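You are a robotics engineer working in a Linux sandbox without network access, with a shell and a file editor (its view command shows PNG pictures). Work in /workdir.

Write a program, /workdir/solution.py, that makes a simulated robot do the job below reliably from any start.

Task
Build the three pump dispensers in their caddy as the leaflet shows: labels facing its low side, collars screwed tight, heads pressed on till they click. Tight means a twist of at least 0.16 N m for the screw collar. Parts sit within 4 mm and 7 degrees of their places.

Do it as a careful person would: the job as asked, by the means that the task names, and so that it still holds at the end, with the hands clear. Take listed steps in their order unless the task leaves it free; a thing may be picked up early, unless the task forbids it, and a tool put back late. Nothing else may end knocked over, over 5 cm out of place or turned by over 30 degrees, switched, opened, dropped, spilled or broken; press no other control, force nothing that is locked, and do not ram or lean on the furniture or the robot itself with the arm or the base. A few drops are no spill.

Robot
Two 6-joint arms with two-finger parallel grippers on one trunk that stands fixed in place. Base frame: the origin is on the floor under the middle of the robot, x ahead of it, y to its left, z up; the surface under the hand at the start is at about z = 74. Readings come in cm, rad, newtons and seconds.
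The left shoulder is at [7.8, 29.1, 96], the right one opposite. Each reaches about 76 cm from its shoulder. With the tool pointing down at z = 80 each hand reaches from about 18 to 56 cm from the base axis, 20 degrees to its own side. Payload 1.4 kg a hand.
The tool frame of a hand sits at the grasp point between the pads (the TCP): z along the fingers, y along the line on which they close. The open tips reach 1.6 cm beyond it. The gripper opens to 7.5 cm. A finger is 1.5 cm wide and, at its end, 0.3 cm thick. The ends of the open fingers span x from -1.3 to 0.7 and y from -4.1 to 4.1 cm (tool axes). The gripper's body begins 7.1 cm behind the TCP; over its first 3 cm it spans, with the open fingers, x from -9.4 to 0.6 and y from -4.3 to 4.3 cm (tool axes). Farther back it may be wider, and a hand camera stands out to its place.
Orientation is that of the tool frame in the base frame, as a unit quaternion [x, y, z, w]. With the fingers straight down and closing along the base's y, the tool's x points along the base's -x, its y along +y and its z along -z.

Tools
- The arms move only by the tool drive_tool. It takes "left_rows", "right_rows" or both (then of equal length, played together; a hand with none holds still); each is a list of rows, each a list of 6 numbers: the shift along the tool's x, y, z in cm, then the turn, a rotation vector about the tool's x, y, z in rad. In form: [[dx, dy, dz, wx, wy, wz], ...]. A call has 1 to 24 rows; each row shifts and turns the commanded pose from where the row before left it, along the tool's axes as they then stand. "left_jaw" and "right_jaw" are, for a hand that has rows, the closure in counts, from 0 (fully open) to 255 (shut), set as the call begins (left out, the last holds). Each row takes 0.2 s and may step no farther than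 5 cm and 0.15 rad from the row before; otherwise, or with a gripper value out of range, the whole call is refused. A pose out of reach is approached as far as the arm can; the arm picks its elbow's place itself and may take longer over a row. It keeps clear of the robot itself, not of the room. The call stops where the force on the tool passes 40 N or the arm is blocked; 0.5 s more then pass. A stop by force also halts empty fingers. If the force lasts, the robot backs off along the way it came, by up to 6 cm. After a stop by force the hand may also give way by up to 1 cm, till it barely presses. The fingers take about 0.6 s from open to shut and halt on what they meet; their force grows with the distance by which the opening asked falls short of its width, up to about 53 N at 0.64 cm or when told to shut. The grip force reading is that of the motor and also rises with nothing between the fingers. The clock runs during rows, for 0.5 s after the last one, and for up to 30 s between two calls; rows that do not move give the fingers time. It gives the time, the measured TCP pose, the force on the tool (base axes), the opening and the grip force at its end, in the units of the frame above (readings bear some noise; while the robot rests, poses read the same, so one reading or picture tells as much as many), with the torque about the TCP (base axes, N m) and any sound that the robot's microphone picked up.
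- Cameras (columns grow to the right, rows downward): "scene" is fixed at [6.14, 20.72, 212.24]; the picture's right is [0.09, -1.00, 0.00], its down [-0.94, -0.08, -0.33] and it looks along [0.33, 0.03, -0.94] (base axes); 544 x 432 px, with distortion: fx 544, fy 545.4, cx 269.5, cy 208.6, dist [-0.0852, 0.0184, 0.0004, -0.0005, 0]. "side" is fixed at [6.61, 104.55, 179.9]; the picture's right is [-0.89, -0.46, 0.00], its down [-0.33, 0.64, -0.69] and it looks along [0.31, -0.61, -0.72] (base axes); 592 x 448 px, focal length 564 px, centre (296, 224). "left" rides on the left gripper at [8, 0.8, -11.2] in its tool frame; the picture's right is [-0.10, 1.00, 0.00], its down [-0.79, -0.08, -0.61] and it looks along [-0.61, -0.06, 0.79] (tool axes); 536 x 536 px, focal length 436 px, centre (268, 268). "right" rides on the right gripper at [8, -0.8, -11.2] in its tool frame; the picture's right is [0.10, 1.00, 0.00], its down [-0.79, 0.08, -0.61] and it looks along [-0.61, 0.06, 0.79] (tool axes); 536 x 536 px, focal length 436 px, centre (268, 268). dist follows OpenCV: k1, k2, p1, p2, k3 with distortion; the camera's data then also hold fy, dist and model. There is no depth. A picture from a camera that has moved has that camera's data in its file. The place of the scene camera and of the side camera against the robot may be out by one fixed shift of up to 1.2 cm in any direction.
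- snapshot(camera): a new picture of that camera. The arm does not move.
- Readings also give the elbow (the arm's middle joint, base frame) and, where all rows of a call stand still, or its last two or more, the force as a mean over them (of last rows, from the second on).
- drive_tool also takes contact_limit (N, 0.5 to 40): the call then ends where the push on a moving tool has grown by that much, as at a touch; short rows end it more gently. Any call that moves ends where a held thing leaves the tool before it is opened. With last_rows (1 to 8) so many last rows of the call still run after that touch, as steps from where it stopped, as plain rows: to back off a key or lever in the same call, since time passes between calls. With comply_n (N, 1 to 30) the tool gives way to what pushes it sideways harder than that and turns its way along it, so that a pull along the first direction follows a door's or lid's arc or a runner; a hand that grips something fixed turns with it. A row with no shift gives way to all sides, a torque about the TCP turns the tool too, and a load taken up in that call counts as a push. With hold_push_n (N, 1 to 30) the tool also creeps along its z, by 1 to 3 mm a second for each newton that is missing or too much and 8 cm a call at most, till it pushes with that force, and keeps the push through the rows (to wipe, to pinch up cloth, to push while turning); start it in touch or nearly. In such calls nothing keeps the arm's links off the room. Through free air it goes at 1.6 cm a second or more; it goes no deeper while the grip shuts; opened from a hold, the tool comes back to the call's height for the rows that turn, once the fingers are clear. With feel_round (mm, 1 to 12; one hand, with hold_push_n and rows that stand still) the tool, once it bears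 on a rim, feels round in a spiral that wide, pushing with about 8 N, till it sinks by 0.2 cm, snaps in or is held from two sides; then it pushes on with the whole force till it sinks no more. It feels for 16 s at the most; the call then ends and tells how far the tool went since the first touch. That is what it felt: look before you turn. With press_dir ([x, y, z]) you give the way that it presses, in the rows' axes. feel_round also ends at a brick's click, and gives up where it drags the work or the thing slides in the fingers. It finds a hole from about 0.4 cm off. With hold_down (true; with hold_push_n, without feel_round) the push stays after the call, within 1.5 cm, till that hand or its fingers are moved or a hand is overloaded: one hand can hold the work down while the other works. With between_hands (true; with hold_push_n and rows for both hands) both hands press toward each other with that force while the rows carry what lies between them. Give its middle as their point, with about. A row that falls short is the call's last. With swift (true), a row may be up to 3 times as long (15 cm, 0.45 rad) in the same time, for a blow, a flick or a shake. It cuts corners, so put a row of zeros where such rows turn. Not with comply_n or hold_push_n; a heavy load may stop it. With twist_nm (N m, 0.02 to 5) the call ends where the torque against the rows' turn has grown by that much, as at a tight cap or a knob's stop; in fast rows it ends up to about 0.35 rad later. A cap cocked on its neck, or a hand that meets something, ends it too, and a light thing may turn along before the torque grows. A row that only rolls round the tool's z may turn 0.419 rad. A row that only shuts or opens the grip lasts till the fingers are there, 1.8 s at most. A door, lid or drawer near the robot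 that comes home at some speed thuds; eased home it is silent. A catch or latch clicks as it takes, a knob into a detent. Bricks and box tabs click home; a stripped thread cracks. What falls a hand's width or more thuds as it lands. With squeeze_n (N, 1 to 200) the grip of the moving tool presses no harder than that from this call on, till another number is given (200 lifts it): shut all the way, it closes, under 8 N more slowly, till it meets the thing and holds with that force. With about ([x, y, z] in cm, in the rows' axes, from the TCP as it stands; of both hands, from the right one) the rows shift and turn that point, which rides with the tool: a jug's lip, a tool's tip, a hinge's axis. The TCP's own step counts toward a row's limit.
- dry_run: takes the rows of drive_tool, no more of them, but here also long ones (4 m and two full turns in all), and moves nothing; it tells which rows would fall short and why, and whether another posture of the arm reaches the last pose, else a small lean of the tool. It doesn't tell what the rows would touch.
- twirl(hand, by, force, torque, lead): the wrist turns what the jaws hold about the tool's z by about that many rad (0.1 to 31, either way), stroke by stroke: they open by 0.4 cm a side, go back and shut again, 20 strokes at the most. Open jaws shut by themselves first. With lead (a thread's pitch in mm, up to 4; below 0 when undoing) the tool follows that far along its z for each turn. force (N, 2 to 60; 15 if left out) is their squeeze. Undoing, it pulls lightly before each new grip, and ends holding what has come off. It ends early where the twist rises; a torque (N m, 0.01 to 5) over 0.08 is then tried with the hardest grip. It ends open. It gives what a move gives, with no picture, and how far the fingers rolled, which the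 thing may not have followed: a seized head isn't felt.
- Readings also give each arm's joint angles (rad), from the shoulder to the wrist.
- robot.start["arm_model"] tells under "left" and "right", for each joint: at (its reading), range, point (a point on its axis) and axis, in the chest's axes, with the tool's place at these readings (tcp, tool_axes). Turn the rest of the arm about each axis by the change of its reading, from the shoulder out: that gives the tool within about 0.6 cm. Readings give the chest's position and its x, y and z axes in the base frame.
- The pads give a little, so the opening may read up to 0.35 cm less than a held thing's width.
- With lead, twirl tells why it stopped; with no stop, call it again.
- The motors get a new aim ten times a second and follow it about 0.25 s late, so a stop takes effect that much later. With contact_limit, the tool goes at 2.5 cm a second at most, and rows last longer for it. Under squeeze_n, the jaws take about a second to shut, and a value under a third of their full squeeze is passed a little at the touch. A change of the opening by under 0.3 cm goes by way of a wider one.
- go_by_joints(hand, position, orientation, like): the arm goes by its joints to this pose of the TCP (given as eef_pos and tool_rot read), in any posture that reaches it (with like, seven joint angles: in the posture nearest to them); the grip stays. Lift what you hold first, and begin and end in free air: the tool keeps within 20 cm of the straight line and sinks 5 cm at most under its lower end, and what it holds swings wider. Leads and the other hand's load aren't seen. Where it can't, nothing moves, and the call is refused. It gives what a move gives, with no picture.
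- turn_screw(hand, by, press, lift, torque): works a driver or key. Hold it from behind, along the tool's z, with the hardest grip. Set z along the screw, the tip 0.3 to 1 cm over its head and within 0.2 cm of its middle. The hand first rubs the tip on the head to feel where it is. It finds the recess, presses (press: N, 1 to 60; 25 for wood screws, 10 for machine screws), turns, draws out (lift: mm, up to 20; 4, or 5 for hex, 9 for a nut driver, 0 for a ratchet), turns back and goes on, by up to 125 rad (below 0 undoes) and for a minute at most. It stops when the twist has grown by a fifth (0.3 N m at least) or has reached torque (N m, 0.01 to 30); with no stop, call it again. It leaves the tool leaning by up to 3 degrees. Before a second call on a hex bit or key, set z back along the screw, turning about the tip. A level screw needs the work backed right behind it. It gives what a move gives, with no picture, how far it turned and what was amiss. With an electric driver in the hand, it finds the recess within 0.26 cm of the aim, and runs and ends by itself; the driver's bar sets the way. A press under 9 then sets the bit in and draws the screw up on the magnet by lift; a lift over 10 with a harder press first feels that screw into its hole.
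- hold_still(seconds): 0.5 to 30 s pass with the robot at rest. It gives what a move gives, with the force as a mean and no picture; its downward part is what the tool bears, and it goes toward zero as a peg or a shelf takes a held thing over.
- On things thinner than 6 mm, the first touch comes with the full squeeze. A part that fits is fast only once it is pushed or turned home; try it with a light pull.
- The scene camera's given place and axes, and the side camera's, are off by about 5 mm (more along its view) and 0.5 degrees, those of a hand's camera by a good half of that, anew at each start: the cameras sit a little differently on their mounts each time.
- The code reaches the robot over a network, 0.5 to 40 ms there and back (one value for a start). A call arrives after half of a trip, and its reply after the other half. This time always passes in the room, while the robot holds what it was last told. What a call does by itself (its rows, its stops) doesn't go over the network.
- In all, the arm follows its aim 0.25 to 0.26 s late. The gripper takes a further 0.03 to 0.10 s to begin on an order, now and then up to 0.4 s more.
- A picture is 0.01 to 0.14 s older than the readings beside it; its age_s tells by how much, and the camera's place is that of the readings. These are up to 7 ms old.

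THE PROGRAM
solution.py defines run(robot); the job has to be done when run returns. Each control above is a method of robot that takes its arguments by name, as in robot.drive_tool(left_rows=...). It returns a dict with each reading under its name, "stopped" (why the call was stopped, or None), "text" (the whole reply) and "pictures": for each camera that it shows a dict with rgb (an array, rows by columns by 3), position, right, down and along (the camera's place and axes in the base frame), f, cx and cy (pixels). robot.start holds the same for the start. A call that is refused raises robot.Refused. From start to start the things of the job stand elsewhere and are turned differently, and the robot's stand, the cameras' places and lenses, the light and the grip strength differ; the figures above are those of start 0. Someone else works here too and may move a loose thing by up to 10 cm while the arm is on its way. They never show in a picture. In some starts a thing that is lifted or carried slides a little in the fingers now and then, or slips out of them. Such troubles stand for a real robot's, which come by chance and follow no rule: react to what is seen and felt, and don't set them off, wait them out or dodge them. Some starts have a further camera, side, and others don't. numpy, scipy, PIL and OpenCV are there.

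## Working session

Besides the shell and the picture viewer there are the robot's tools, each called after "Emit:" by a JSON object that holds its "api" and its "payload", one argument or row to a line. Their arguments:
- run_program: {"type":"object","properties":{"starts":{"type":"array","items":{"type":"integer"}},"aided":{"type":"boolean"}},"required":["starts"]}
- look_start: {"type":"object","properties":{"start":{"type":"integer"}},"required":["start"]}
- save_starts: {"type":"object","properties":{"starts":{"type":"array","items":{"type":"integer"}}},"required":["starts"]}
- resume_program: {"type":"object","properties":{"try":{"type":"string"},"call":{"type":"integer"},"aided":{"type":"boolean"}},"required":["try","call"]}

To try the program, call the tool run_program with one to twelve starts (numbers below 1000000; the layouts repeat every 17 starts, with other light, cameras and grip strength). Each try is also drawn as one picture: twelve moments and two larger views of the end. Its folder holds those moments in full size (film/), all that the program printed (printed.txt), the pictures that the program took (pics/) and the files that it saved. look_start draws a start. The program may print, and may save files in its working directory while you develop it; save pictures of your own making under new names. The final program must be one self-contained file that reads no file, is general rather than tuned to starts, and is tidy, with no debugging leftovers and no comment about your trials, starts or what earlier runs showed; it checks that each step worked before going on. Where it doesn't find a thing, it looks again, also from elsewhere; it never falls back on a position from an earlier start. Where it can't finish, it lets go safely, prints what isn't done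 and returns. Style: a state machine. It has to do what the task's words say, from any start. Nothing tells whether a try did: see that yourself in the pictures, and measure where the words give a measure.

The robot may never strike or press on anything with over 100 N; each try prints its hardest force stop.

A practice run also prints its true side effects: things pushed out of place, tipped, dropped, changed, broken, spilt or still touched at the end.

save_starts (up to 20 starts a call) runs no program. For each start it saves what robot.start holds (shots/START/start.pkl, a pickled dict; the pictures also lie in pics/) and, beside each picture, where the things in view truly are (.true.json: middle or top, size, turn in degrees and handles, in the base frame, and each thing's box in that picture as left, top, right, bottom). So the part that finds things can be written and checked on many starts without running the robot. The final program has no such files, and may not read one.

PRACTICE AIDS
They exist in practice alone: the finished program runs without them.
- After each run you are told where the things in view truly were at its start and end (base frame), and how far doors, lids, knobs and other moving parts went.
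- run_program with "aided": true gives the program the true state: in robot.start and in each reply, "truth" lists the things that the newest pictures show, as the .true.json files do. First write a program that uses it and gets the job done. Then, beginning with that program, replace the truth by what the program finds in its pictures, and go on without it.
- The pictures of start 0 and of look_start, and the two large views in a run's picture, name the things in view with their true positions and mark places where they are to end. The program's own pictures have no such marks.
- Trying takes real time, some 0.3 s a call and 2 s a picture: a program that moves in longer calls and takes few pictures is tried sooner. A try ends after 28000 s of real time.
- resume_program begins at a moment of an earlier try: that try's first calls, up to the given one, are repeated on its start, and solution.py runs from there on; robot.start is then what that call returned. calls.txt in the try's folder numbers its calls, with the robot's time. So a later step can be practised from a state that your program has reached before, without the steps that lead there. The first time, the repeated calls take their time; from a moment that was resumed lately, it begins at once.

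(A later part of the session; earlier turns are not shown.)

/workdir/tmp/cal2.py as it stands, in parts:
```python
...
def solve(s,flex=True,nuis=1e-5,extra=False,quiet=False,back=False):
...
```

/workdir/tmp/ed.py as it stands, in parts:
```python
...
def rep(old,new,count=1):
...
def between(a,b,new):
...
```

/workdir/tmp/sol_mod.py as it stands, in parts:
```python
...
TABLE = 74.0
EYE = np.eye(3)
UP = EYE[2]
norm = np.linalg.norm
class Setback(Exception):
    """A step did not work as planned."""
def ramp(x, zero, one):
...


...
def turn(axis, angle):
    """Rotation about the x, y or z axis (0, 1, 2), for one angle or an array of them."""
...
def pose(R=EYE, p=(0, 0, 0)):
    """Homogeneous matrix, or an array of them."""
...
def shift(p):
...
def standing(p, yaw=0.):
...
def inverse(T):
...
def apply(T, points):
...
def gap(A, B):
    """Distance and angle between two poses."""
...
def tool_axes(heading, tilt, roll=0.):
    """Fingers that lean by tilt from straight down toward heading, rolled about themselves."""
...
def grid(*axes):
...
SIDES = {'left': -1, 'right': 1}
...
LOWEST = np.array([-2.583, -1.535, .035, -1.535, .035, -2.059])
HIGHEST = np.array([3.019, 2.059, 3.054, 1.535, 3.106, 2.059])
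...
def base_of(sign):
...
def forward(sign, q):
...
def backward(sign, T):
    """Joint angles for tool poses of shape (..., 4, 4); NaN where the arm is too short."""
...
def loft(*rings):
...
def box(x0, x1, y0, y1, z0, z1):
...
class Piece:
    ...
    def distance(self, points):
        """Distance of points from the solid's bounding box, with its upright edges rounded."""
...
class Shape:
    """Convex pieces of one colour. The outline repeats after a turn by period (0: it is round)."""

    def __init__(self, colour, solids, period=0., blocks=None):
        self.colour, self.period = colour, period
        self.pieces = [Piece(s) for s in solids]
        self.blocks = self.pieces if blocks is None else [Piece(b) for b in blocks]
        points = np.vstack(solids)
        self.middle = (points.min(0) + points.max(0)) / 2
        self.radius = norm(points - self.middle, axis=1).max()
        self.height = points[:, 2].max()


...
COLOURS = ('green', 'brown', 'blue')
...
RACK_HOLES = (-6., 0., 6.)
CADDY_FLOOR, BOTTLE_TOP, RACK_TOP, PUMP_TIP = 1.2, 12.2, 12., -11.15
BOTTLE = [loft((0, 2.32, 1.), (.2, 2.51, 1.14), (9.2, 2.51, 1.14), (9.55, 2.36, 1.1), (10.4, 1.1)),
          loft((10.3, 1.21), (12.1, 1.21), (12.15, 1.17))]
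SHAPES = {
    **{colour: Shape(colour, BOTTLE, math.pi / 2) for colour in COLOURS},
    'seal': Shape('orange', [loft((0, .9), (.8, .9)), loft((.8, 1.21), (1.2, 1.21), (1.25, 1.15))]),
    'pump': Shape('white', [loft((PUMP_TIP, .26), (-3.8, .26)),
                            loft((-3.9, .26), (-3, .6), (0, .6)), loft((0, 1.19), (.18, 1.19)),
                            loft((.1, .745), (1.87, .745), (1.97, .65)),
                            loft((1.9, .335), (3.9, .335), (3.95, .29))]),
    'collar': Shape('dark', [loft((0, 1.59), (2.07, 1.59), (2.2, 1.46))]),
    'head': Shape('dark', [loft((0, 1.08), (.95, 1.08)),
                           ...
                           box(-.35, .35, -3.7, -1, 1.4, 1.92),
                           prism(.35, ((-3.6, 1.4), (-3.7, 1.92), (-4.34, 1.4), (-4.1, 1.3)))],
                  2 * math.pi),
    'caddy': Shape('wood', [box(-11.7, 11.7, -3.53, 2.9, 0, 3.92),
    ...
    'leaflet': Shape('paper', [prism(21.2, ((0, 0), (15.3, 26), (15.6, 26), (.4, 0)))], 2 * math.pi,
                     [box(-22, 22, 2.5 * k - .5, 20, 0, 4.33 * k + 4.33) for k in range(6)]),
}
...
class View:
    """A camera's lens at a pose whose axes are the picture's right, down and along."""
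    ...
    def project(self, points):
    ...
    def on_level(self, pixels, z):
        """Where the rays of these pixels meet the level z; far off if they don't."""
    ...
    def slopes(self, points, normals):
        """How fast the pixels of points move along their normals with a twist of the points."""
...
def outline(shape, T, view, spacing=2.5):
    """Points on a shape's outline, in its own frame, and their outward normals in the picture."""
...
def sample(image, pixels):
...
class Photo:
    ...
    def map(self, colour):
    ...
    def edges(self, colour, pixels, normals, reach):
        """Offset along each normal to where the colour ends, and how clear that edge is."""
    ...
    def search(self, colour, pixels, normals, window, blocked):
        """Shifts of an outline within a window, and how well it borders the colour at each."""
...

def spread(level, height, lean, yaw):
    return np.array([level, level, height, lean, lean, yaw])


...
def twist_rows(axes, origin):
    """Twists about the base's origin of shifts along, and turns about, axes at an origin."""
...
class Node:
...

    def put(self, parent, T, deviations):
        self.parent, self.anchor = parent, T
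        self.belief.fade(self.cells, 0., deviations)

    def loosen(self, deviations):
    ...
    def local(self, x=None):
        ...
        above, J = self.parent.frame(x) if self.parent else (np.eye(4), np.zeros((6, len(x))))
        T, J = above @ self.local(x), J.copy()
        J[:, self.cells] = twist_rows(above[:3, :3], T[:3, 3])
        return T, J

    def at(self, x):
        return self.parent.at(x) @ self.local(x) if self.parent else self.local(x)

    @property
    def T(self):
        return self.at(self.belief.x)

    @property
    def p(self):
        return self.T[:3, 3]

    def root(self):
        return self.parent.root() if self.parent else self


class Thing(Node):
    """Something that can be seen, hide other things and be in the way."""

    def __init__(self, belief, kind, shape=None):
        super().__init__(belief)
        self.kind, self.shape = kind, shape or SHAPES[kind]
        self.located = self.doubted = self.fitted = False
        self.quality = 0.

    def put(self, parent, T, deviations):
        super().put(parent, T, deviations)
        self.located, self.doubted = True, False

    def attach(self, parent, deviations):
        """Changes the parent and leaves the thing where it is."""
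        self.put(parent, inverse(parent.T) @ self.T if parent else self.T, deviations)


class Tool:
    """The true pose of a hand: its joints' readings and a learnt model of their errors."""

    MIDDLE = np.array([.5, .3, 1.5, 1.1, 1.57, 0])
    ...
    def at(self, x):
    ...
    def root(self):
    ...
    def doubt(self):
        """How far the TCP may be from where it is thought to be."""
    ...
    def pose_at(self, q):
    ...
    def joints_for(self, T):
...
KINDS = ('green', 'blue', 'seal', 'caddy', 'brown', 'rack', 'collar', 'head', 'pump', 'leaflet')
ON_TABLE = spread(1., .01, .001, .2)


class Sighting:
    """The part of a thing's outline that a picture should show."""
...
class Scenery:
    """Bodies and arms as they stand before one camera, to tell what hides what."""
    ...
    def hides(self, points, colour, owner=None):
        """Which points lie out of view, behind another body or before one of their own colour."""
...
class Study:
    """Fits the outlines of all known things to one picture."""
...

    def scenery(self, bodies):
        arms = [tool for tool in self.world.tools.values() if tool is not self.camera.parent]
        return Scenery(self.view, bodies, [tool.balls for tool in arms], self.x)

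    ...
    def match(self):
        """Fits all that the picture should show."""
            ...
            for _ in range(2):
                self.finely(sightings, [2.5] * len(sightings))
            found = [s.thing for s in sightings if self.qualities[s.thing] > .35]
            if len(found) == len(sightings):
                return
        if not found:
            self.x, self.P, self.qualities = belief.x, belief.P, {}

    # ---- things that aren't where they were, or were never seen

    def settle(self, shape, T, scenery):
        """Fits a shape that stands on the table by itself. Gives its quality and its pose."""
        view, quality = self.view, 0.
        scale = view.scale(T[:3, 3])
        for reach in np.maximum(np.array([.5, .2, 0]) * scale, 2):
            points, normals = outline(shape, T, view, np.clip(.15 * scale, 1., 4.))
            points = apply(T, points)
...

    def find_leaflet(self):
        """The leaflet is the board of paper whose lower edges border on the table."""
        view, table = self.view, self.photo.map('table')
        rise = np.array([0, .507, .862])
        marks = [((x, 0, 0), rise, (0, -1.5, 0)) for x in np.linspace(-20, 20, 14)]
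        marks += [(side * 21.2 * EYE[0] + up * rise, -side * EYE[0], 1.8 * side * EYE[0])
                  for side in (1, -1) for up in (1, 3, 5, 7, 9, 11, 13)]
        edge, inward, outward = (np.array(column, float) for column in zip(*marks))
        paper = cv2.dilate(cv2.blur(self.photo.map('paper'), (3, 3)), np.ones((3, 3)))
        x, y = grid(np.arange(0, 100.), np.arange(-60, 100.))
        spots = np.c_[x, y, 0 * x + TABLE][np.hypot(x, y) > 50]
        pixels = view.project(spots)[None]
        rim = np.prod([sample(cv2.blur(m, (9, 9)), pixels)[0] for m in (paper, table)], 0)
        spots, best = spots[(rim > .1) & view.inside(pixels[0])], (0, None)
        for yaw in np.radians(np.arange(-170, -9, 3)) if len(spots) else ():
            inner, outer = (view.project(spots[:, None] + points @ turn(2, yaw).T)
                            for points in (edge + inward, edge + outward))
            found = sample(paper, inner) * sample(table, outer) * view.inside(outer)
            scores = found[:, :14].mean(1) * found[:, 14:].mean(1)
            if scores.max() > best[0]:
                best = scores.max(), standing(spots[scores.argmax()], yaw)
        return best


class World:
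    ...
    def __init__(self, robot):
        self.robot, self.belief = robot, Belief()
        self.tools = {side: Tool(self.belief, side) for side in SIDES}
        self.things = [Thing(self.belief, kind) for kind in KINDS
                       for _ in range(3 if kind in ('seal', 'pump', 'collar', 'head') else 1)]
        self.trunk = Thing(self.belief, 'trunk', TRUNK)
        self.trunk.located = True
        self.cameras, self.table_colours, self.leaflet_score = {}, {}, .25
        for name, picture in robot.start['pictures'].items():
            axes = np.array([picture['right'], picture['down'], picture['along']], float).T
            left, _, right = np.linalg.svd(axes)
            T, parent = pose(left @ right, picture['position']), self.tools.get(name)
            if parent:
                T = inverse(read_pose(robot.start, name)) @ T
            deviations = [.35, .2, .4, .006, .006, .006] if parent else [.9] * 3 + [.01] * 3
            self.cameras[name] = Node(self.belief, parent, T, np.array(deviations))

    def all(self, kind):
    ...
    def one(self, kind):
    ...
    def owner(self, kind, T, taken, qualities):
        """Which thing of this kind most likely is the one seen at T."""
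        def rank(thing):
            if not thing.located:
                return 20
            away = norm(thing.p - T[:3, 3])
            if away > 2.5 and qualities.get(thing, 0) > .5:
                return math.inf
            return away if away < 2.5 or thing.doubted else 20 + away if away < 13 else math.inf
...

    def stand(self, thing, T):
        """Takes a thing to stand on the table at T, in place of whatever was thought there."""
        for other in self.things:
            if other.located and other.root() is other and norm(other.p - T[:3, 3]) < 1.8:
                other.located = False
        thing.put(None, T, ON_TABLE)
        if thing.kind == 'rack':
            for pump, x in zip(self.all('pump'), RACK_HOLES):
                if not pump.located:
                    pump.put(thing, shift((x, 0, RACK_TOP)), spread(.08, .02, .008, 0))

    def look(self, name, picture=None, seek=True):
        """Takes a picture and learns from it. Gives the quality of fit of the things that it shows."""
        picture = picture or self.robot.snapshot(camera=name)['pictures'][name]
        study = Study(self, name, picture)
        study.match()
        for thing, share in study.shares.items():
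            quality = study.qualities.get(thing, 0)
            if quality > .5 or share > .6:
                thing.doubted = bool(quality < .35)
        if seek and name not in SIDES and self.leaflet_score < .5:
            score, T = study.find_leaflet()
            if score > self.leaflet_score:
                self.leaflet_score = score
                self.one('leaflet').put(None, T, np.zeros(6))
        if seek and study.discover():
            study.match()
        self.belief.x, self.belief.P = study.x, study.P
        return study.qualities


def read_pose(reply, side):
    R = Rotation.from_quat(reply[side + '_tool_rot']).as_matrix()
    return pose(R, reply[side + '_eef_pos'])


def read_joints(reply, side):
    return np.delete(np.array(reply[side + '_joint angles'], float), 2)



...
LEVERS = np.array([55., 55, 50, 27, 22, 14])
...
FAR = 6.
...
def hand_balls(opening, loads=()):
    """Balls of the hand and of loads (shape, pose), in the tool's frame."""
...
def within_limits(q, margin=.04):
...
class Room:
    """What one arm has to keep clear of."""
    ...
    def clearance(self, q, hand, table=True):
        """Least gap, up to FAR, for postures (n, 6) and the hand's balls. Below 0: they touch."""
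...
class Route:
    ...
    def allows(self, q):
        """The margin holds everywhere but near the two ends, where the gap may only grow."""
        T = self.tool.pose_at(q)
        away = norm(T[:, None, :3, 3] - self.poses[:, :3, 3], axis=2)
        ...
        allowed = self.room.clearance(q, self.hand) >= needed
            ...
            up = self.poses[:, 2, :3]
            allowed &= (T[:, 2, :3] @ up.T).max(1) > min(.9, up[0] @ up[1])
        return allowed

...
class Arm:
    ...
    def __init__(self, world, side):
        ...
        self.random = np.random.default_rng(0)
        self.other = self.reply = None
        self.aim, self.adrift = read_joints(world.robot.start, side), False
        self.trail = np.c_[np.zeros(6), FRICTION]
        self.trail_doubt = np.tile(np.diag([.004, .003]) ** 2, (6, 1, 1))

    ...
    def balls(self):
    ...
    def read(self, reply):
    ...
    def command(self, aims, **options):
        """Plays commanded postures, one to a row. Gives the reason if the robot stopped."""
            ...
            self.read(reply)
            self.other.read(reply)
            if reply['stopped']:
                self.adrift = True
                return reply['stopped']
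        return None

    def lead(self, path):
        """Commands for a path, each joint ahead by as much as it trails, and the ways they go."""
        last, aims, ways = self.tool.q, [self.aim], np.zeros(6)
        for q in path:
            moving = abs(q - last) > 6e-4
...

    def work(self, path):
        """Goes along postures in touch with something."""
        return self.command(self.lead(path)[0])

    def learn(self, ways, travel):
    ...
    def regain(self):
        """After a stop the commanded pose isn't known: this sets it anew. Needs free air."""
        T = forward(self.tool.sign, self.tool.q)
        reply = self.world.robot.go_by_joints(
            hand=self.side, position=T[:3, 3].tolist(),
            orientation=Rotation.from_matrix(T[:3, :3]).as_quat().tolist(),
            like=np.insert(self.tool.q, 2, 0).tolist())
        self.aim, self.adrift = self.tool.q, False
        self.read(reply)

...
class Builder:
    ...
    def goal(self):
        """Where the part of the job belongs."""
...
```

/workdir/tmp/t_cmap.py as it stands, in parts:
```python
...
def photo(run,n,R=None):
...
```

```bash
cd /workdir/tmp; cat > e1.py <<'E'
from ed import *
rep('''    """Convex pieces of one colour. The outline repeats after a turn by period (0: it is round)."""

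    def __init__(self, colour, solids, period=0., blocks=None):
        self.colour, self.period = colour, period
''','''    """Convex pieces of one colour. The outline repeats after a turn by period (0: it is round).

    falls holds the ways in which it may lie on the table: (turn about its axis, lean) in degrees.
    """

    def __init__(self, colour, solids, period=0., falls=(), blocks=None):
        self.colour, self.period = colour, period
''')
rep('''        points = np.vstack(solids)
        self.middle = (points.min(0) + points.max(0)) / 2
        self.radius = norm(points - self.middle, axis=1).max()
        self.height = points[:, 2].max()
''','''        self.points = np.vstack(solids)
        self.middle = (self.points.min(0) + self.points.max(0)) / 2
        self.radius = norm(self.points - self.middle, axis=1).max()
        self.bottom, self.height = self.points[:, 2].min(), self.points[:, 2].max()
        self.falls = [turn(1, math.radians(lean)) @ turn(2, math.radians(spin))
                      for spin, lean in falls]

    def resting(self, spot, yaw=0., fall=EYE):
        """Its pose on the table with its middle over a spot."""
        R = turn(2, yaw) @ fall
        return pose(R, (*(spot[:2] - (R @ self.middle)[:2]), TABLE - (self.points @ R[2]).min()))
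''')
rep("Shape(colour, BOTTLE, math.pi / 2) for","Shape(colour, BOTTLE, math.pi / 2, [(0, 90)]) for")
rep("loft((.8, 1.21), (1.2, 1.21), (1.25, 1.15))]),","loft((.8, 1.21), (1.2, 1.21), (1.25, 1.15))],\n                  falls=[(0, 69), (0, 180)]),")
rep("loft((1.9, .335), (3.9, .335), (3.95, .29))]),","loft((1.9, .335), (3.9, .335), (3.95, .29))], falls=[(0, 85)]),")
rep("(2.2, 1.46))]),","(2.2, 1.46))], falls=[(0, 90)]),")
rep('''(-4.1, 1.3)))],
                  2 * math.pi),''','''(-4.1, 1.3)))],
                  2 * math.pi, [(0, 180), (11, 84), (169, 84)]),''')
rep('''                     [box(-22, 22, 2.5 * k - .5, 20, 0, 4.33 * k + 4.33) for k in range(6)]),''','''                     blocks=[box(-22, 22, 2.5 * k - .5, 20, 0, 4.33 * (k + 1)) for k in range(6)]),''')
between('class Thing(Node):','    def put(self, parent, T, deviations):\n        super','''class Thing(Node):
    """Something that can be seen, hide other things and be in the way.

    votes counts the evidence that a bottle's labels and the caddy's low side face as thought.
    """

    def __init__(self, belief, kind, shape=None):
        super().__init__(belief)
        self.kind, self.shape = kind, shape or SHAPES[kind]
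        self.located = self.doubted = self.fitted = False
        self.votes, self.viewpoints = 0., []

    @property
    def middle(self):
        return apply(self.T, self.shape.middle)

    @property
    def ambiguous(self):
        return self.kind in AMBIGUITIES and self.votes < 1

''')
rep('''def spread(level, height, lean, yaw):''','''AMBIGUITIES = {'caddy': math.pi, **{colour: math.pi / 2 for colour in COLOURS}}


def spread(level, height, lean, yaw):''')
rep('''ON_TABLE = spread(1., .01, .001, .2)
''','''ON_TABLE = spread(1., .01, .001, .2)
FALLEN = spread(1., .05, .04, .2)
SLIDE = np.array([.1, .005, .1, .002, .025, .002])
''')
between('    # ---- things that aren','    def find_leaflet','''    # ---- what the outline alone doesn't tell

    def label_vote(self, bottle):
        """Above 0 if the faces that should bear labels are light in the middle, and no others."""
        view, scenery, vote = self.view, self.scenery(self.bodies), 0.
        x, z = grid(np.linspace(-1.1, 1.1, 5), (3.3, 4.7, 5.4, 6.1, 6.9, 7.6, 8.8))
        for face in range(4):
            T = bottle.at(self.x) @ standing((0, 0, 0), face * math.pi / 2)
            points = apply(T, np.c_[x, 0 * x - 2.51, z])
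            ray = points.mean(0) - view.p
            facing = T[:3, 1] @ ray / norm(ray)
            if facing > .2 and not scenery.hides(points, None, bottle).any():
                light = sample(self.photo.light, view.project(points)).reshape(5, -1).mean(0)
                contrast = math.log(light[1:-1].mean() / light[[0, -1]].mean())
                weight = min(facing * view.scale(points.mean(0)) / 3, 1.5)
                vote += (-1) ** face * weight * np.clip((contrast - .3) / .2, -1, 1)
        return vote

    def side_vote(self, caddy):
        """Above 0 if the caddy fits better as it is than turned round."""
        scenery = self.scenery([b for b in self.bodies if b is not caddy])
        kept, turned = (self.settle(caddy.shape, caddy.at(self.x) @ standing((0, 0, 0), yaw), scenery)[0]
                        for yaw in (0, math.pi))
        return (kept - turned) / .15 if min(kept, turned) > .1 else 0.

    # ---- things that aren't where they were, or were never seen

    def settle(self, shape, T, scenery):
        """Fits a shape that rests on the table by itself. Gives its quality and its pose."""
        view, quality = self.view, 0.
        scale = view.scale(T[:3, 3])
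        for reach in np.maximum(np.array([.5, .2, 0]) * scale, 2):
            points, normals = outline(shape, T, view, np.clip(.15 * scale, 1., 4.))
            points, middle = apply(T, points), apply(T, shape.middle)
            shown = ~scenery.hides(points, shape.colour)
            if shown.sum() < max(12, .45 * len(shown)):
                return 0., T
            points, normals, share = points[shown], normals[shown], shown.mean()
            pixels = view.project(points)
            errors, clear = self.photo.edges(shape.colour, pixels, normals, reach)
            rows = view.slopes(points, normals) @ twist_rows(EYE, middle)[:, [0, 1, 5]]
            weights = clear / (1 + (errors / (.6 * reach)) ** 2) ** 2
            step = np.linalg.solve((rows.T * weights) @ rows + np.diag([1, 1, 20.]),
                                   rows.T @ (weights * errors))
            T = standing(middle + (*step[:2], 0), step[2]) @ shift(-middle) @ T
            noise = math.hypot(.4, .03 * scale)
            agreeing = clear * np.exp(-((errors - rows @ step) / (2 * noise)) ** 2)
            ground = sample(self.photo.map('table'), pixels + normals * (2.5 + .4 * scale)).mean()
            quality = agreeing.mean() * ramp(ground, .05, .25) * ramp(share, 0, .7)
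        return quality, T

    def guesses(self, shape, fall, pixel, blocked):
        """The likeliest poses of a shape that rests in this way on a patch of its colour."""
        view, found = self.view, []
        centre = view.on_level(pixel, apply(shape.resting(UP, 0, fall), shape.middle)[2])
        if not 15 < norm(centre[:2]) < 115:
            return []
        window = (.5 + .35 * shape.radius) * view.scale(centre)
        period = shape.period if abs(fall[2, 2]) > .99 else 2 * math.pi
        for yaw in np.arange(0, period or .1, math.pi / 12):
            T = shape.resting(centre, yaw, fall)
            points, normals = outline(shape, T, view, 1 + window / 14)
            if len(points):
                shifts, scores = self.photo.search(shape.colour, view.project(apply(T, points)),
                                                   normals, window, blocked)
                moved = view.on_level(pixel + shifts[scores.argmax()], centre[2]) - centre
                found.append((scores.max(), shift(moved) @ T))
        found.sort(key=lambda guess: -guess[0])
        return [T for score, T in found[:2] if score > .25]

    def identify(self, kinds, pixel, scenery, blocked):
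        """The kind and pose that best explain a patch of colour. Gives (quality, kind, pose)."""
        results = [(0., None, None)]
        for kind in kinds:
            shape = SHAPES[kind]
            falls = [EYE] * (kind != 'pump') + shape.falls * (kind in self.world.tumbled)
            starts = [T for fall in falls for T in self.guesses(shape, fall, pixel, blocked)]
            starts += [T @ standing((0, 0, 0), math.pi) for T in starts[:1] if kind == 'caddy']
            for T in starts:
                quality, T = self.settle(shape, T, scenery)
                results.append((quality - .04 * (T[2, 2] < .9), kind, T))
        return max(results, key=lambda result: result[0])

    def discover(self):
        """Looks for parts on the table that the fit doesn't explain. Tells if it placed any."""
        view, world, changed = self.view, self.world, False
        kept = {t for t in self.bodies if t.root() is not t or t.kind in ('leaflet', 'trunk')
                or self.qualities.get(t, 0) > .8}
        for kinds in (('green',), ('blue',), ('caddy',), ('rack',), ('brown',), ('seal',),
                      ('collar', 'head'), ('pump',)):
            if all(t in kept for t in world.things if t.kind in kinds):
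                continue
            scenery = self.scenery([b for b in self.bodies if b in kept
                                    or b.kind not in kinds and self.qualities.get(b, 0) > .5])
            blocked = scenery.mask(1)
            shape = SHAPES[kinds[0]]
            mask = ((self.photo.map(shape.colour) > .5) & (blocked == 0)).astype(np.uint8)
            mask = cv2.morphologyEx(mask, cv2.MORPH_CLOSE, np.ones((3, 3)))
            _, _, stats, pixels = cv2.connectedComponentsWithStats(mask)
            for area, pixel in sorted(zip(stats[1:, 4], pixels[1:]), key=lambda blob: -blob[0])[:16]:
                scale = view.scale(view.on_level(pixel, TABLE + max(shape.middle[2], 1)))
                if shape.radius * scale < 3.5 or not .15 < area / scale ** 2 / shape.area < 5:
                    continue
                quality, kind, T = self.identify(kinds, pixel, scenery, blocked)
                thing = quality > .5 and world.owner(kind, T, kept, self.qualities)
                if thing and quality > self.qualities.get(thing, 0) + .05 and (
                        not thing.located or self.qualities.get(thing, 0) < .5
                        or gap(thing.T, T)[1] > .4 and kind == 'head'):
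                    world.stand(thing, T)
                    self.x[thing.cells], self.qualities[thing], changed = 0, quality, True
                if thing:
                    kept.add(thing)
        return changed

''')
rep('''        self.bottom, self.height =''','''        self.area = sum(ConvexHull(solid).area for solid in solids) / 4
        self.bottom, self.height =''')
rep('''        self.cameras, self.table_colours, self.leaflet_score = {}, {}, .25
''','''        self.cameras, self.table_colours, self.leaflet_score = {}, {}, .25
        self.tumbled, self.footprints = set(), []
''')
between('    def stand(self, thing, T):','def read_pose','''    def stand(self, thing, T):
        """Takes a thing to rest on the table at T, in place of whatever was thought there."""
        middle = apply(T, thing.shape.middle)
        for other in self.things:
            if other.located and other.root() is other and norm(other.middle - middle) < 1.8:
                other.located = False
        if not any(other.fitted and other.parent is thing for other in self.things):
            thing.votes, thing.viewpoints = 0., []
        elif gap(thing.T, T)[1] > math.pi / 2:
            T = T @ standing((0, 0, 0), math.pi)
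        thing.put(None, T, ON_TABLE if T[2, 2] > .99 else FALLEN)
        if thing.kind == 'rack':
            for pump, x in zip(self.all('pump'), RACK_HOLES):
                if not pump.located and 'pump' not in self.tumbled:
                    pump.put(thing, shift((x, 0, RACK_TOP)), spread(.08, .02, .008, 0))

    def lose(self, thing):
        """Gives up a thing's place. From now on its kind may lie on the table in any way."""
        thing.attach(None, np.zeros(6))
        thing.located = thing.fitted = False
        self.tumbled.add(thing.kind)

    def look(self, name, picture=None, seek=False):
        """Takes a picture and learns from it. Gives the study that was made of it.

        It seeks things anew if told to, or if a hand's camera misses one that it should show.
        """
        picture = picture or self.robot.snapshot(camera=name)['pictures'][name]
        study = Study(self, name, picture)
        held = [t for t in self.things if t.located and isinstance(t.parent, Tool)]
        for share in (1, 5):
            for thing in held:
                thing.loosen(share * SLIDE)
            study.match()
            held = [t for t in held if study.qualities.get(t, 0) < .5 and t in study.shares]
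            if not held:
                break
        if name not in SIDES and self.leaflet_score < .5:
            score, T = study.find_leaflet()
            if score > self.leaflet_score:
                self.leaflet_score = score
                self.one('leaflet').put(None, T, np.zeros(6))
        if (seek or any(t.root() is t for t in study.missing)) and study.discover():
            study.match()
        self.belief.x, self.belief.P = study.x, study.P
        for thing in study.missing:
            thing.doubted = True
        for thing in study.clear:
            thing.doubted = False
            if name in SIDES:
                self.confirm(thing, study)
        return study

    def confirm(self, thing, study):
        """Notes what a close view tells beyond a thing's pose."""
        if thing.root() is thing:
            self.footprints.append(thing.middle[:2])
        if thing.kind in AMBIGUITIES and thing.votes < 4:
            thing.votes += (study.side_vote if thing.kind == 'caddy' else study.label_vote)(thing)
            if thing.votes < 0:
                thing.anchor = thing.anchor @ standing((0, 0, 0), AMBIGUITIES[thing.kind])
                thing.votes = -thing.votes


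''')
rep('''    def scenery(self, bodies):''','''    @property
    def clear(self):
        return [thing for thing, quality in self.qualities.items() if quality > .45]

    @property
    def missing(self):
        return [thing for thing, share in self.shares.items()
                if share > .6 and self.qualities.get(thing, 0) < .35]

    def scenery(self, bodies):''')
rep('''            away = norm(thing.p - T[:3, 3])''','''            away = norm(thing.middle - apply(T, thing.shape.middle))''')
# motion
rep('''        self.other = self.reply = None
''','''        self.other = self.reply = None
        self.sounds = ''
''')
rep('''            self.other.read(reply)
            if reply['stopped']:
                self.adrift = True
                return reply['stopped']
''','''            self.other.read(reply)
            self.sounds += str(reply.get('heard') or '')
            self.adrift |= bool(reply['stopped'])
            load = self.load
            if load and self.tool.opening < .6:
                self.world.lose(load)
                raise Setback('the %s slipped out of the %s hand' % (load.kind, self.side))
            if reply['stopped']:
                return reply['stopped']
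''')
rep('''    def work(self, path):
        """Goes along postures in touch with something."""
        return self.command(self.lead(path)[0])
''','''    def work(self, path, **options):
        """Goes along postures in touch with something."""
        return self.command(self.lead(path)[0], **options)
''')
rep('''        T = forward(self.tool.sign, self.tool.q)
        reply = self.world.robot.go_by_joints(''','''        aim = np.clip(self.tool.q + self.trail[:, 0], LOWEST + .01, HIGHEST - .01)
        T = forward(self.tool.sign, aim)
        reply = self.world.robot.go_by_joints(''')
rep('''            like=np.insert(self.tool.q, 2, 0).tolist())
        self.aim, self.adrift = self.tool.q, False''','''            like=np.insert(aim, 2, 0).tolist())
        self.aim, self.adrift = aim, False''')
rep("min(.9, up[0] @ up[1])","min(.95, up[0] @ up[1])")
E
python e1.py
cat > ../src/p7_plans.py <<'E'


# ------------------------------------------------------------------------------------- plans

class Part(NamedTuple):
    """How a kind of part is held and fitted. Heights are along its own axis."""
    floor: float    # the fingertips stay above this height
    width: float    # width between the fingers
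    squeeze: float
    seat: float     # height of its place above the bottom of the bottle
    entry: float    # height above its place at which it may first touch
    push: float


PARTS = {
    **{colour: Part(10.55, 2.42, 45, 0., 3.2, 5) for colour in COLOURS},
    'seal': Part(.5, 2.42, 15, 11.4, .8, 5),
    'pump': Part(.45, 1.49, 30, 12.65, 11.15, 6),
    'collar': Part(.5, 3.18, 30, 11.6, 5.05, 4),
    'head': Part(.45, 2.4, 45, 15.4, 1.3, 25),
}
PAD, FINGERTIP = np.array([0, 0, .9]), np.array([.15, 0, 1.44])
HEADINGS, TILTS = np.meshgrid(np.radians(np.arange(0, 360, 10)), np.radians(np.arange(-180, 180, 5)),
                              indexing='ij')
WIDE, NARROW, HOVER = 2.4, 1.6, 2.5


class Place(NamedTuple):
    """Where a part is to be put: a pose on the caddy or a bottle, or on the table (no anchor)."""
    anchor: Thing
    local: np.ndarray
    entry: float

    @property
    def T(self):
        return self.anchor.T @ self.local if self.anchor else self.local


class Plan(NamedTuple):
    """One carry or drag of a part. grip is the pose of the tool in the frame of the part."""
    cost: float
    arm: Arm = None
    part: Thing = None
    grip: np.ndarray = None
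    place: Place = None


def cheapest(plans):
    return min([Plan(math.inf), *plans], key=lambda plan: plan.cost)


def grips(kind, headings, tilts):
    """Poses of the tool in the frame of a part."""
    R = tool_axes(headings, tilts)
    tip = .55 * abs(np.cos(tilts)) + .56 * abs(np.sin(tilts))
    height = np.where(abs(tilts) < 2.2, PARTS[kind].floor + tip, SHAPES[kind].height - .45 - tip)
    return pose(R, np.multiply.outer(height, UP) - R @ PAD)


def raised(T, height):
    return shift(height * UP) @ T


def withdrawn(T):
    """The pose from which the hand comes to a grip, and to which it leaves."""
    return raised(T, 1.5) @ shift((0, 0, -4))


def lift_of(part):
    """The rise that frees a part from where it rests."""
    return PARTS[part.kind].entry + 1.3 if isinstance(part.parent, Thing) else HOVER


def awkwardness(room, poses, opening, allowed=True):
    """Cost of each column of tool poses: infinite if one of them is out of reach or not free."""
    hand = hand_balls(opening)
    hand[:, 3] -= ramp(hand[:, 2], -4, -1)
    cost = np.where(allowed & (poses[0][..., 2, 2] < .2), 0., np.inf)
    for T in poses:
        rows = np.isfinite(cost)
        q = room.tool.joints_for(T[rows])
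        gaps = room.clearance(q, hand)
        cramped = ramp(np.minimum(q - LOWEST, HIGHEST - q), .35, 0)
        here = (cramped ** 2).sum(1) + ramp(q[:, 2], .9, .3) + ramp(gaps, 2.5, .8) ** 2
        cost[rows] = np.where((gaps > .8) & within_limits(q, .06), np.maximum(cost[rows], here), np.inf)
    return cost


def grip_costs(arm, part, T, lift, spare, ignore, allowed=True):
    """Cost of each heading and tilt for a part at T, with room to come, go and lift it."""
    T = T @ grips(part.kind, HEADINGS, TILTS)
    slant, beside = abs(T[..., 2, 1]), abs(np.sin(HEADINGS)) if part.kind == 'head' else 1.
    cost = awkwardness(Room(arm, ignore, False), [T, withdrawn(T), raised(T, lift)],
                       PARTS[part.kind].width + spare, allowed & (slant < .5) & (beside > .6))
    return cost + 3 * slant + (1 - beside) / 2


def pick_costs(arm, part):
    """Cost of each grip on a part where it is. One that is in a hand keeps the grip it has."""
    if not isinstance(part.parent, Tool):
        return grip_costs(arm, part, part.T, lift_of(part), WIDE, [])
    likeness = np.einsum('htij,ji->ht', tool_axes(HEADINGS, TILTS), part.local()[:3, :3])
    return np.where((likeness == likeness.max()) & (part.parent is arm.tool), 0., np.inf)


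def place_costs(arm, part, place, allowed=True):
    """Cost of each grip for putting a part in a place."""
    cost = grip_costs(arm, part, place.T, place.entry + HOVER, NARROW, [part], allowed)
    return cost + 3 * (TILTS - .1) ** 2 if place.anchor else cost


def best_carry(arm, part, picks, place, places):
    """The cheapest grip that serves at the start and at the place, in any turn that looks alike."""
    count = len(HEADINGS)
    turns = [0] if part.kind == 'head' else [0, count // 2] if part.kind in COLOURS else range(count)
    costs = np.array([picks + np.roll(places, -k, 0) for k in turns])
    k, *grip = np.unravel_index(costs.argmin(), costs.shape)
    return Plan(costs.min(), arm, part, grips(part.kind, HEADINGS[tuple(grip)], TILTS[tuple(grip)]),
                place._replace(local=place.local @ standing((0, 0, 0), HEADINGS[turns[k], 0])))


def table_spots(world, step, border):
    """A grid of points on the table, up to a border round all places where something has stood."""
    known = np.array([*world.footprints, *(t.middle[:2] for t in world.things
                                           if t.located and t.root() is t and t.kind != 'leaflet'),
                      (35, -10), (35, 25), (45, 10)])
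    x, y = grid(np.arange(-20, 90, step), np.arange(-100, 110, step))
    planes = ConvexHull(known).equations
    spots = np.c_[x, y, 0 * x + TABLE][(np.c_[x, y, 0 * x + 1] @ planes.T).max(1) < border]
    return spots[np.min([norm(spots - base_of(sign), axis=1) for sign in SIDES.values()], 0) < 84]


def room_round(world, points, ignore):
    """Distance from points to the nearest thing."""
    return np.min([piece.distance(apply(inverse(thing.T), points))
                   for thing in [*world.things, world.trunk] if thing.located and thing is not ignore
                   for piece in thing.shape.blocks], 0)


def relay_places(world, part, goal):
    """Poses on free spots of the table where a part can wait for a better grip."""
    spots, shape = table_spots(world, 2., 0), part.shape
    free = room_round(world, spots + 1.5 * UP, part) - shape.radius
    reach = np.array([norm((spots - base_of(sign))[:, :2], axis=1) for sign in SIDES.values()])
    detour = norm(spots - part.p, axis=1) + norm(spots - goal.T[:3, 3], axis=1)
    merit = np.minimum(free, 9) - abs(reach - 38).min(0) / 4 - detour / 25 - 1e3 * (free < 2.5)
    chosen = []
    for shared in (0, 1) * 3:
        k = (merit - shared * reach.max(0) / 2).argmax()
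        chosen += [spots[k]] * bool(merit[k] > -500)
        merit = merit - 1e3 * (norm(spots - spots[k], axis=1) < 9)
    lying = part.kind == 'pump' or part.T[2, 2] < -.5
    falls = [fall for fall in shape.falls if fall[2, 2] > -.5] if lying else [EYE]
    yaws = np.arange(0, 2 * math.pi if lying or shape.period else .1, math.pi / 6)
    return [Place(None, shape.resting(spot, yaw, fall), .5)
            for spot in chosen for fall in falls for yaw in yaws]


def plan_relay(arms, part, picks, goal, places):
    """Puts a part down so that it can be fitted from there, or else so that it leans less."""
    plans = []
    for place in relay_places(arms[0].world, part, goal):
        carry = cheapest(best_carry(arm, part, picks[arm], place,
                                    place_costs(arm, part, place, np.isfinite(picks[arm]).any(0)))
                         for arm in arms if np.isfinite(picks[arm]).any())
        if carry.arm:
            onward = cheapest(
                best_carry(arm, part, grip_costs(arm, part, place.T, HOVER, WIDE, [part],
                                                 np.isfinite(places[arm]).any(0)), goal, places[arm])
                for arm in arms if np.isfinite(places[arm]).any()).cost
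            if place.T[2, 2] > part.T[2, 2] + .3 or isinstance(part.parent, Tool):
                onward = min(onward, 20)
            plans.append(carry._replace(cost=carry.cost + onward + 3))
    return cheapest(plans)


def plan_drag(arm, part):
    """Draws a part that no hand can grip to where one can, with the shut fingertips on its top."""
    room, world, base = Room(arm, [part], False), arm.world, base_of(arm.tool.sign)
    top = apply(part.T, part.shape.middle * (1, 0, 1))
    top[2] = apply(part.T, part.shape.points)[:, 2].max()
    turns, tilts, rolls = grid(*(np.radians(np.arange(*a)) for a in ((-40, 41, 5), (2, 70, 4),
                                                                     (-140, 141, 10))))
    R = tool_axes(math.atan2(*(top - base)[1::-1]) + turns, tilts, rolls)
    start = pose(R, top - R @ FINGERTIP)
    first = awkwardness(room, [start, raised(start, 2), withdrawn(start)], 0) + 2 * tilts
    start, first = start[np.isfinite(first)], first[np.isfinite(first)]
    plans = []
    for length, way in itertools.product((5, 9, 13) if len(start) else (), np.arange(0, 6.2, .4)):
        move = length * np.array([math.cos(way), math.sin(way), 0])
        track = top * (1, 1, 0) + (TABLE + 1) * UP + np.linspace(.3, 1, 8)[:, None] * move
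        if room_round(world, track, part).min() < part.shape.radius + .8:
            continue
        place = Place(None, shift(move) @ part.T, 0.)
        onward = min(grip_costs(a, part, place.T, HOVER, WIDE, [part]).min() for a in (arm, arm.other))
        costs = first + awkwardness(room, [shift(share * move) @ start for share in (1, .66, .33)], 0)
        plans.append(Plan(costs.min() + onward + length / 10, arm, part,
                          inverse(part.T) @ start[costs.argmin()], place))
    return cheapest(plans)


class Strokes(NamedTuple):
    """The tilt of the hand that screws a collar, and the headings between which it can turn."""
    cost: float
    arm: Arm
    tilt: float
    first: float
    last: float


def plan_strokes(arm, collar):
    """The longest free sweep of a hand round a collar, clockwise from its first heading."""
    T = standing(collar.p) @ grips('collar', HEADINGS, TILTS)
    costs = awkwardness(Room(arm, [collar], False), [T, raised(T, -.6)], PARTS['collar'].width + NARROW,
                        abs(TILTS) < 1.3)
    leaves = np.isfinite(awkwardness(Room(arm, [collar], False), [withdrawn(T)],
                                     PARTS['collar'].width + NARROW, np.isfinite(costs)))
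    best, total, step = Strokes(math.inf, arm, 0., 0., 0.), np.where(leaves, costs, np.inf), HEADINGS[1, 0]
    for count in range(1, 16):
        total = total + np.roll(np.where(leaves, costs, np.inf), count, 0)
        here = total / (count + 1) + 3 * (TILTS - .2) ** 2 + 4 / (count * step)
        k = np.unravel_index(here.argmin(), here.shape)
        if here[k] < best.cost:
            best = Strokes(here[k], arm, TILTS[k], HEADINGS[k], HEADINGS[k] - count * step)
    return best


def viewpoints(arm, target, distance):
    """Free postures from which the arm's camera shows a point, with their costs."""
    tool, camera = arm.tool, arm.world.cameras[arm.side].local()
    outward = math.atan2(*(target - base_of(tool.sign))[1::-1])
    turns, tilts, ranges = grid(np.arange(-1.8, 1.9, .3), np.arange(-.7, 1.2, .2),
                                distance * np.array([1, 1.25, 1.6, 2.1]))
    R = tool_axes(outward + turns, tilts)
    rays = R @ camera[:3, :3] @ [0, -.24, .97]
    eyes = target - ranges[:, None] * rays
    q = tool.joints_for(pose(R, eyes - R @ camera[:3, 3]))
    cost = (ranges / distance + 2 * ramp(rays[:, 2], -.75, -.2)
            + norm((q - tool.q) * LEVERS, axis=1) / 150)
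    free = Room(arm, other_arm=False).clearance(q, arm.balls()) > min(3 + 2 * tool.doubt(), FAR - .1)
    free &= rays[:, 2] < -.15
    return q[free], rays[free], cost[free]


def best_view(arm, points, distance, thing=None):
    """Cost and posture of the arm's best view of some points, unlike earlier views of that thing."""
    world, best, target = arm.world, (np.inf, None), points.mean(0)
    camera = world.cameras[arm.side]
    bodies = [b for b in world.bodies(camera) if not isinstance(b.root(), Tool)]
    postures, rays, costs = viewpoints(arm, target, distance)
    for eye in thing.viewpoints if thing else ():
        costs = costs + 2 * ramp(rays @ (target - eye) / norm(target - eye), .8, 1)
    if thing and thing.ambiguous:
        costs = costs + ramp(rays[:, 2], -.85, -.97)
    for k in np.argsort(costs)[:60]:
        if costs[k] > best[0]:
            break
        view = View(world.robot.start['pictures'][arm.side],
                    arm.tool.pose_at(postures[k]) @ camera.local())
        scenery = Scenery(view, bodies, [(np.zeros((1, 3)), np.zeros(1))], world.belief.x)
        best = min(best, (costs[k] + 5 * scenery.hides(points, None, thing).mean(), postures[k]),
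                   key=lambda offer: offer[0])
    return best


def rest_posture():
    """The arm folded up over the side of the robot."""
    q = backward(1, pose(tool_axes(0., .2), base_of(1) + (25, 0, 12)))
    return q + (-2.1, 0, 0, 0, 0, 0)
E
```

```text
(no output)
```

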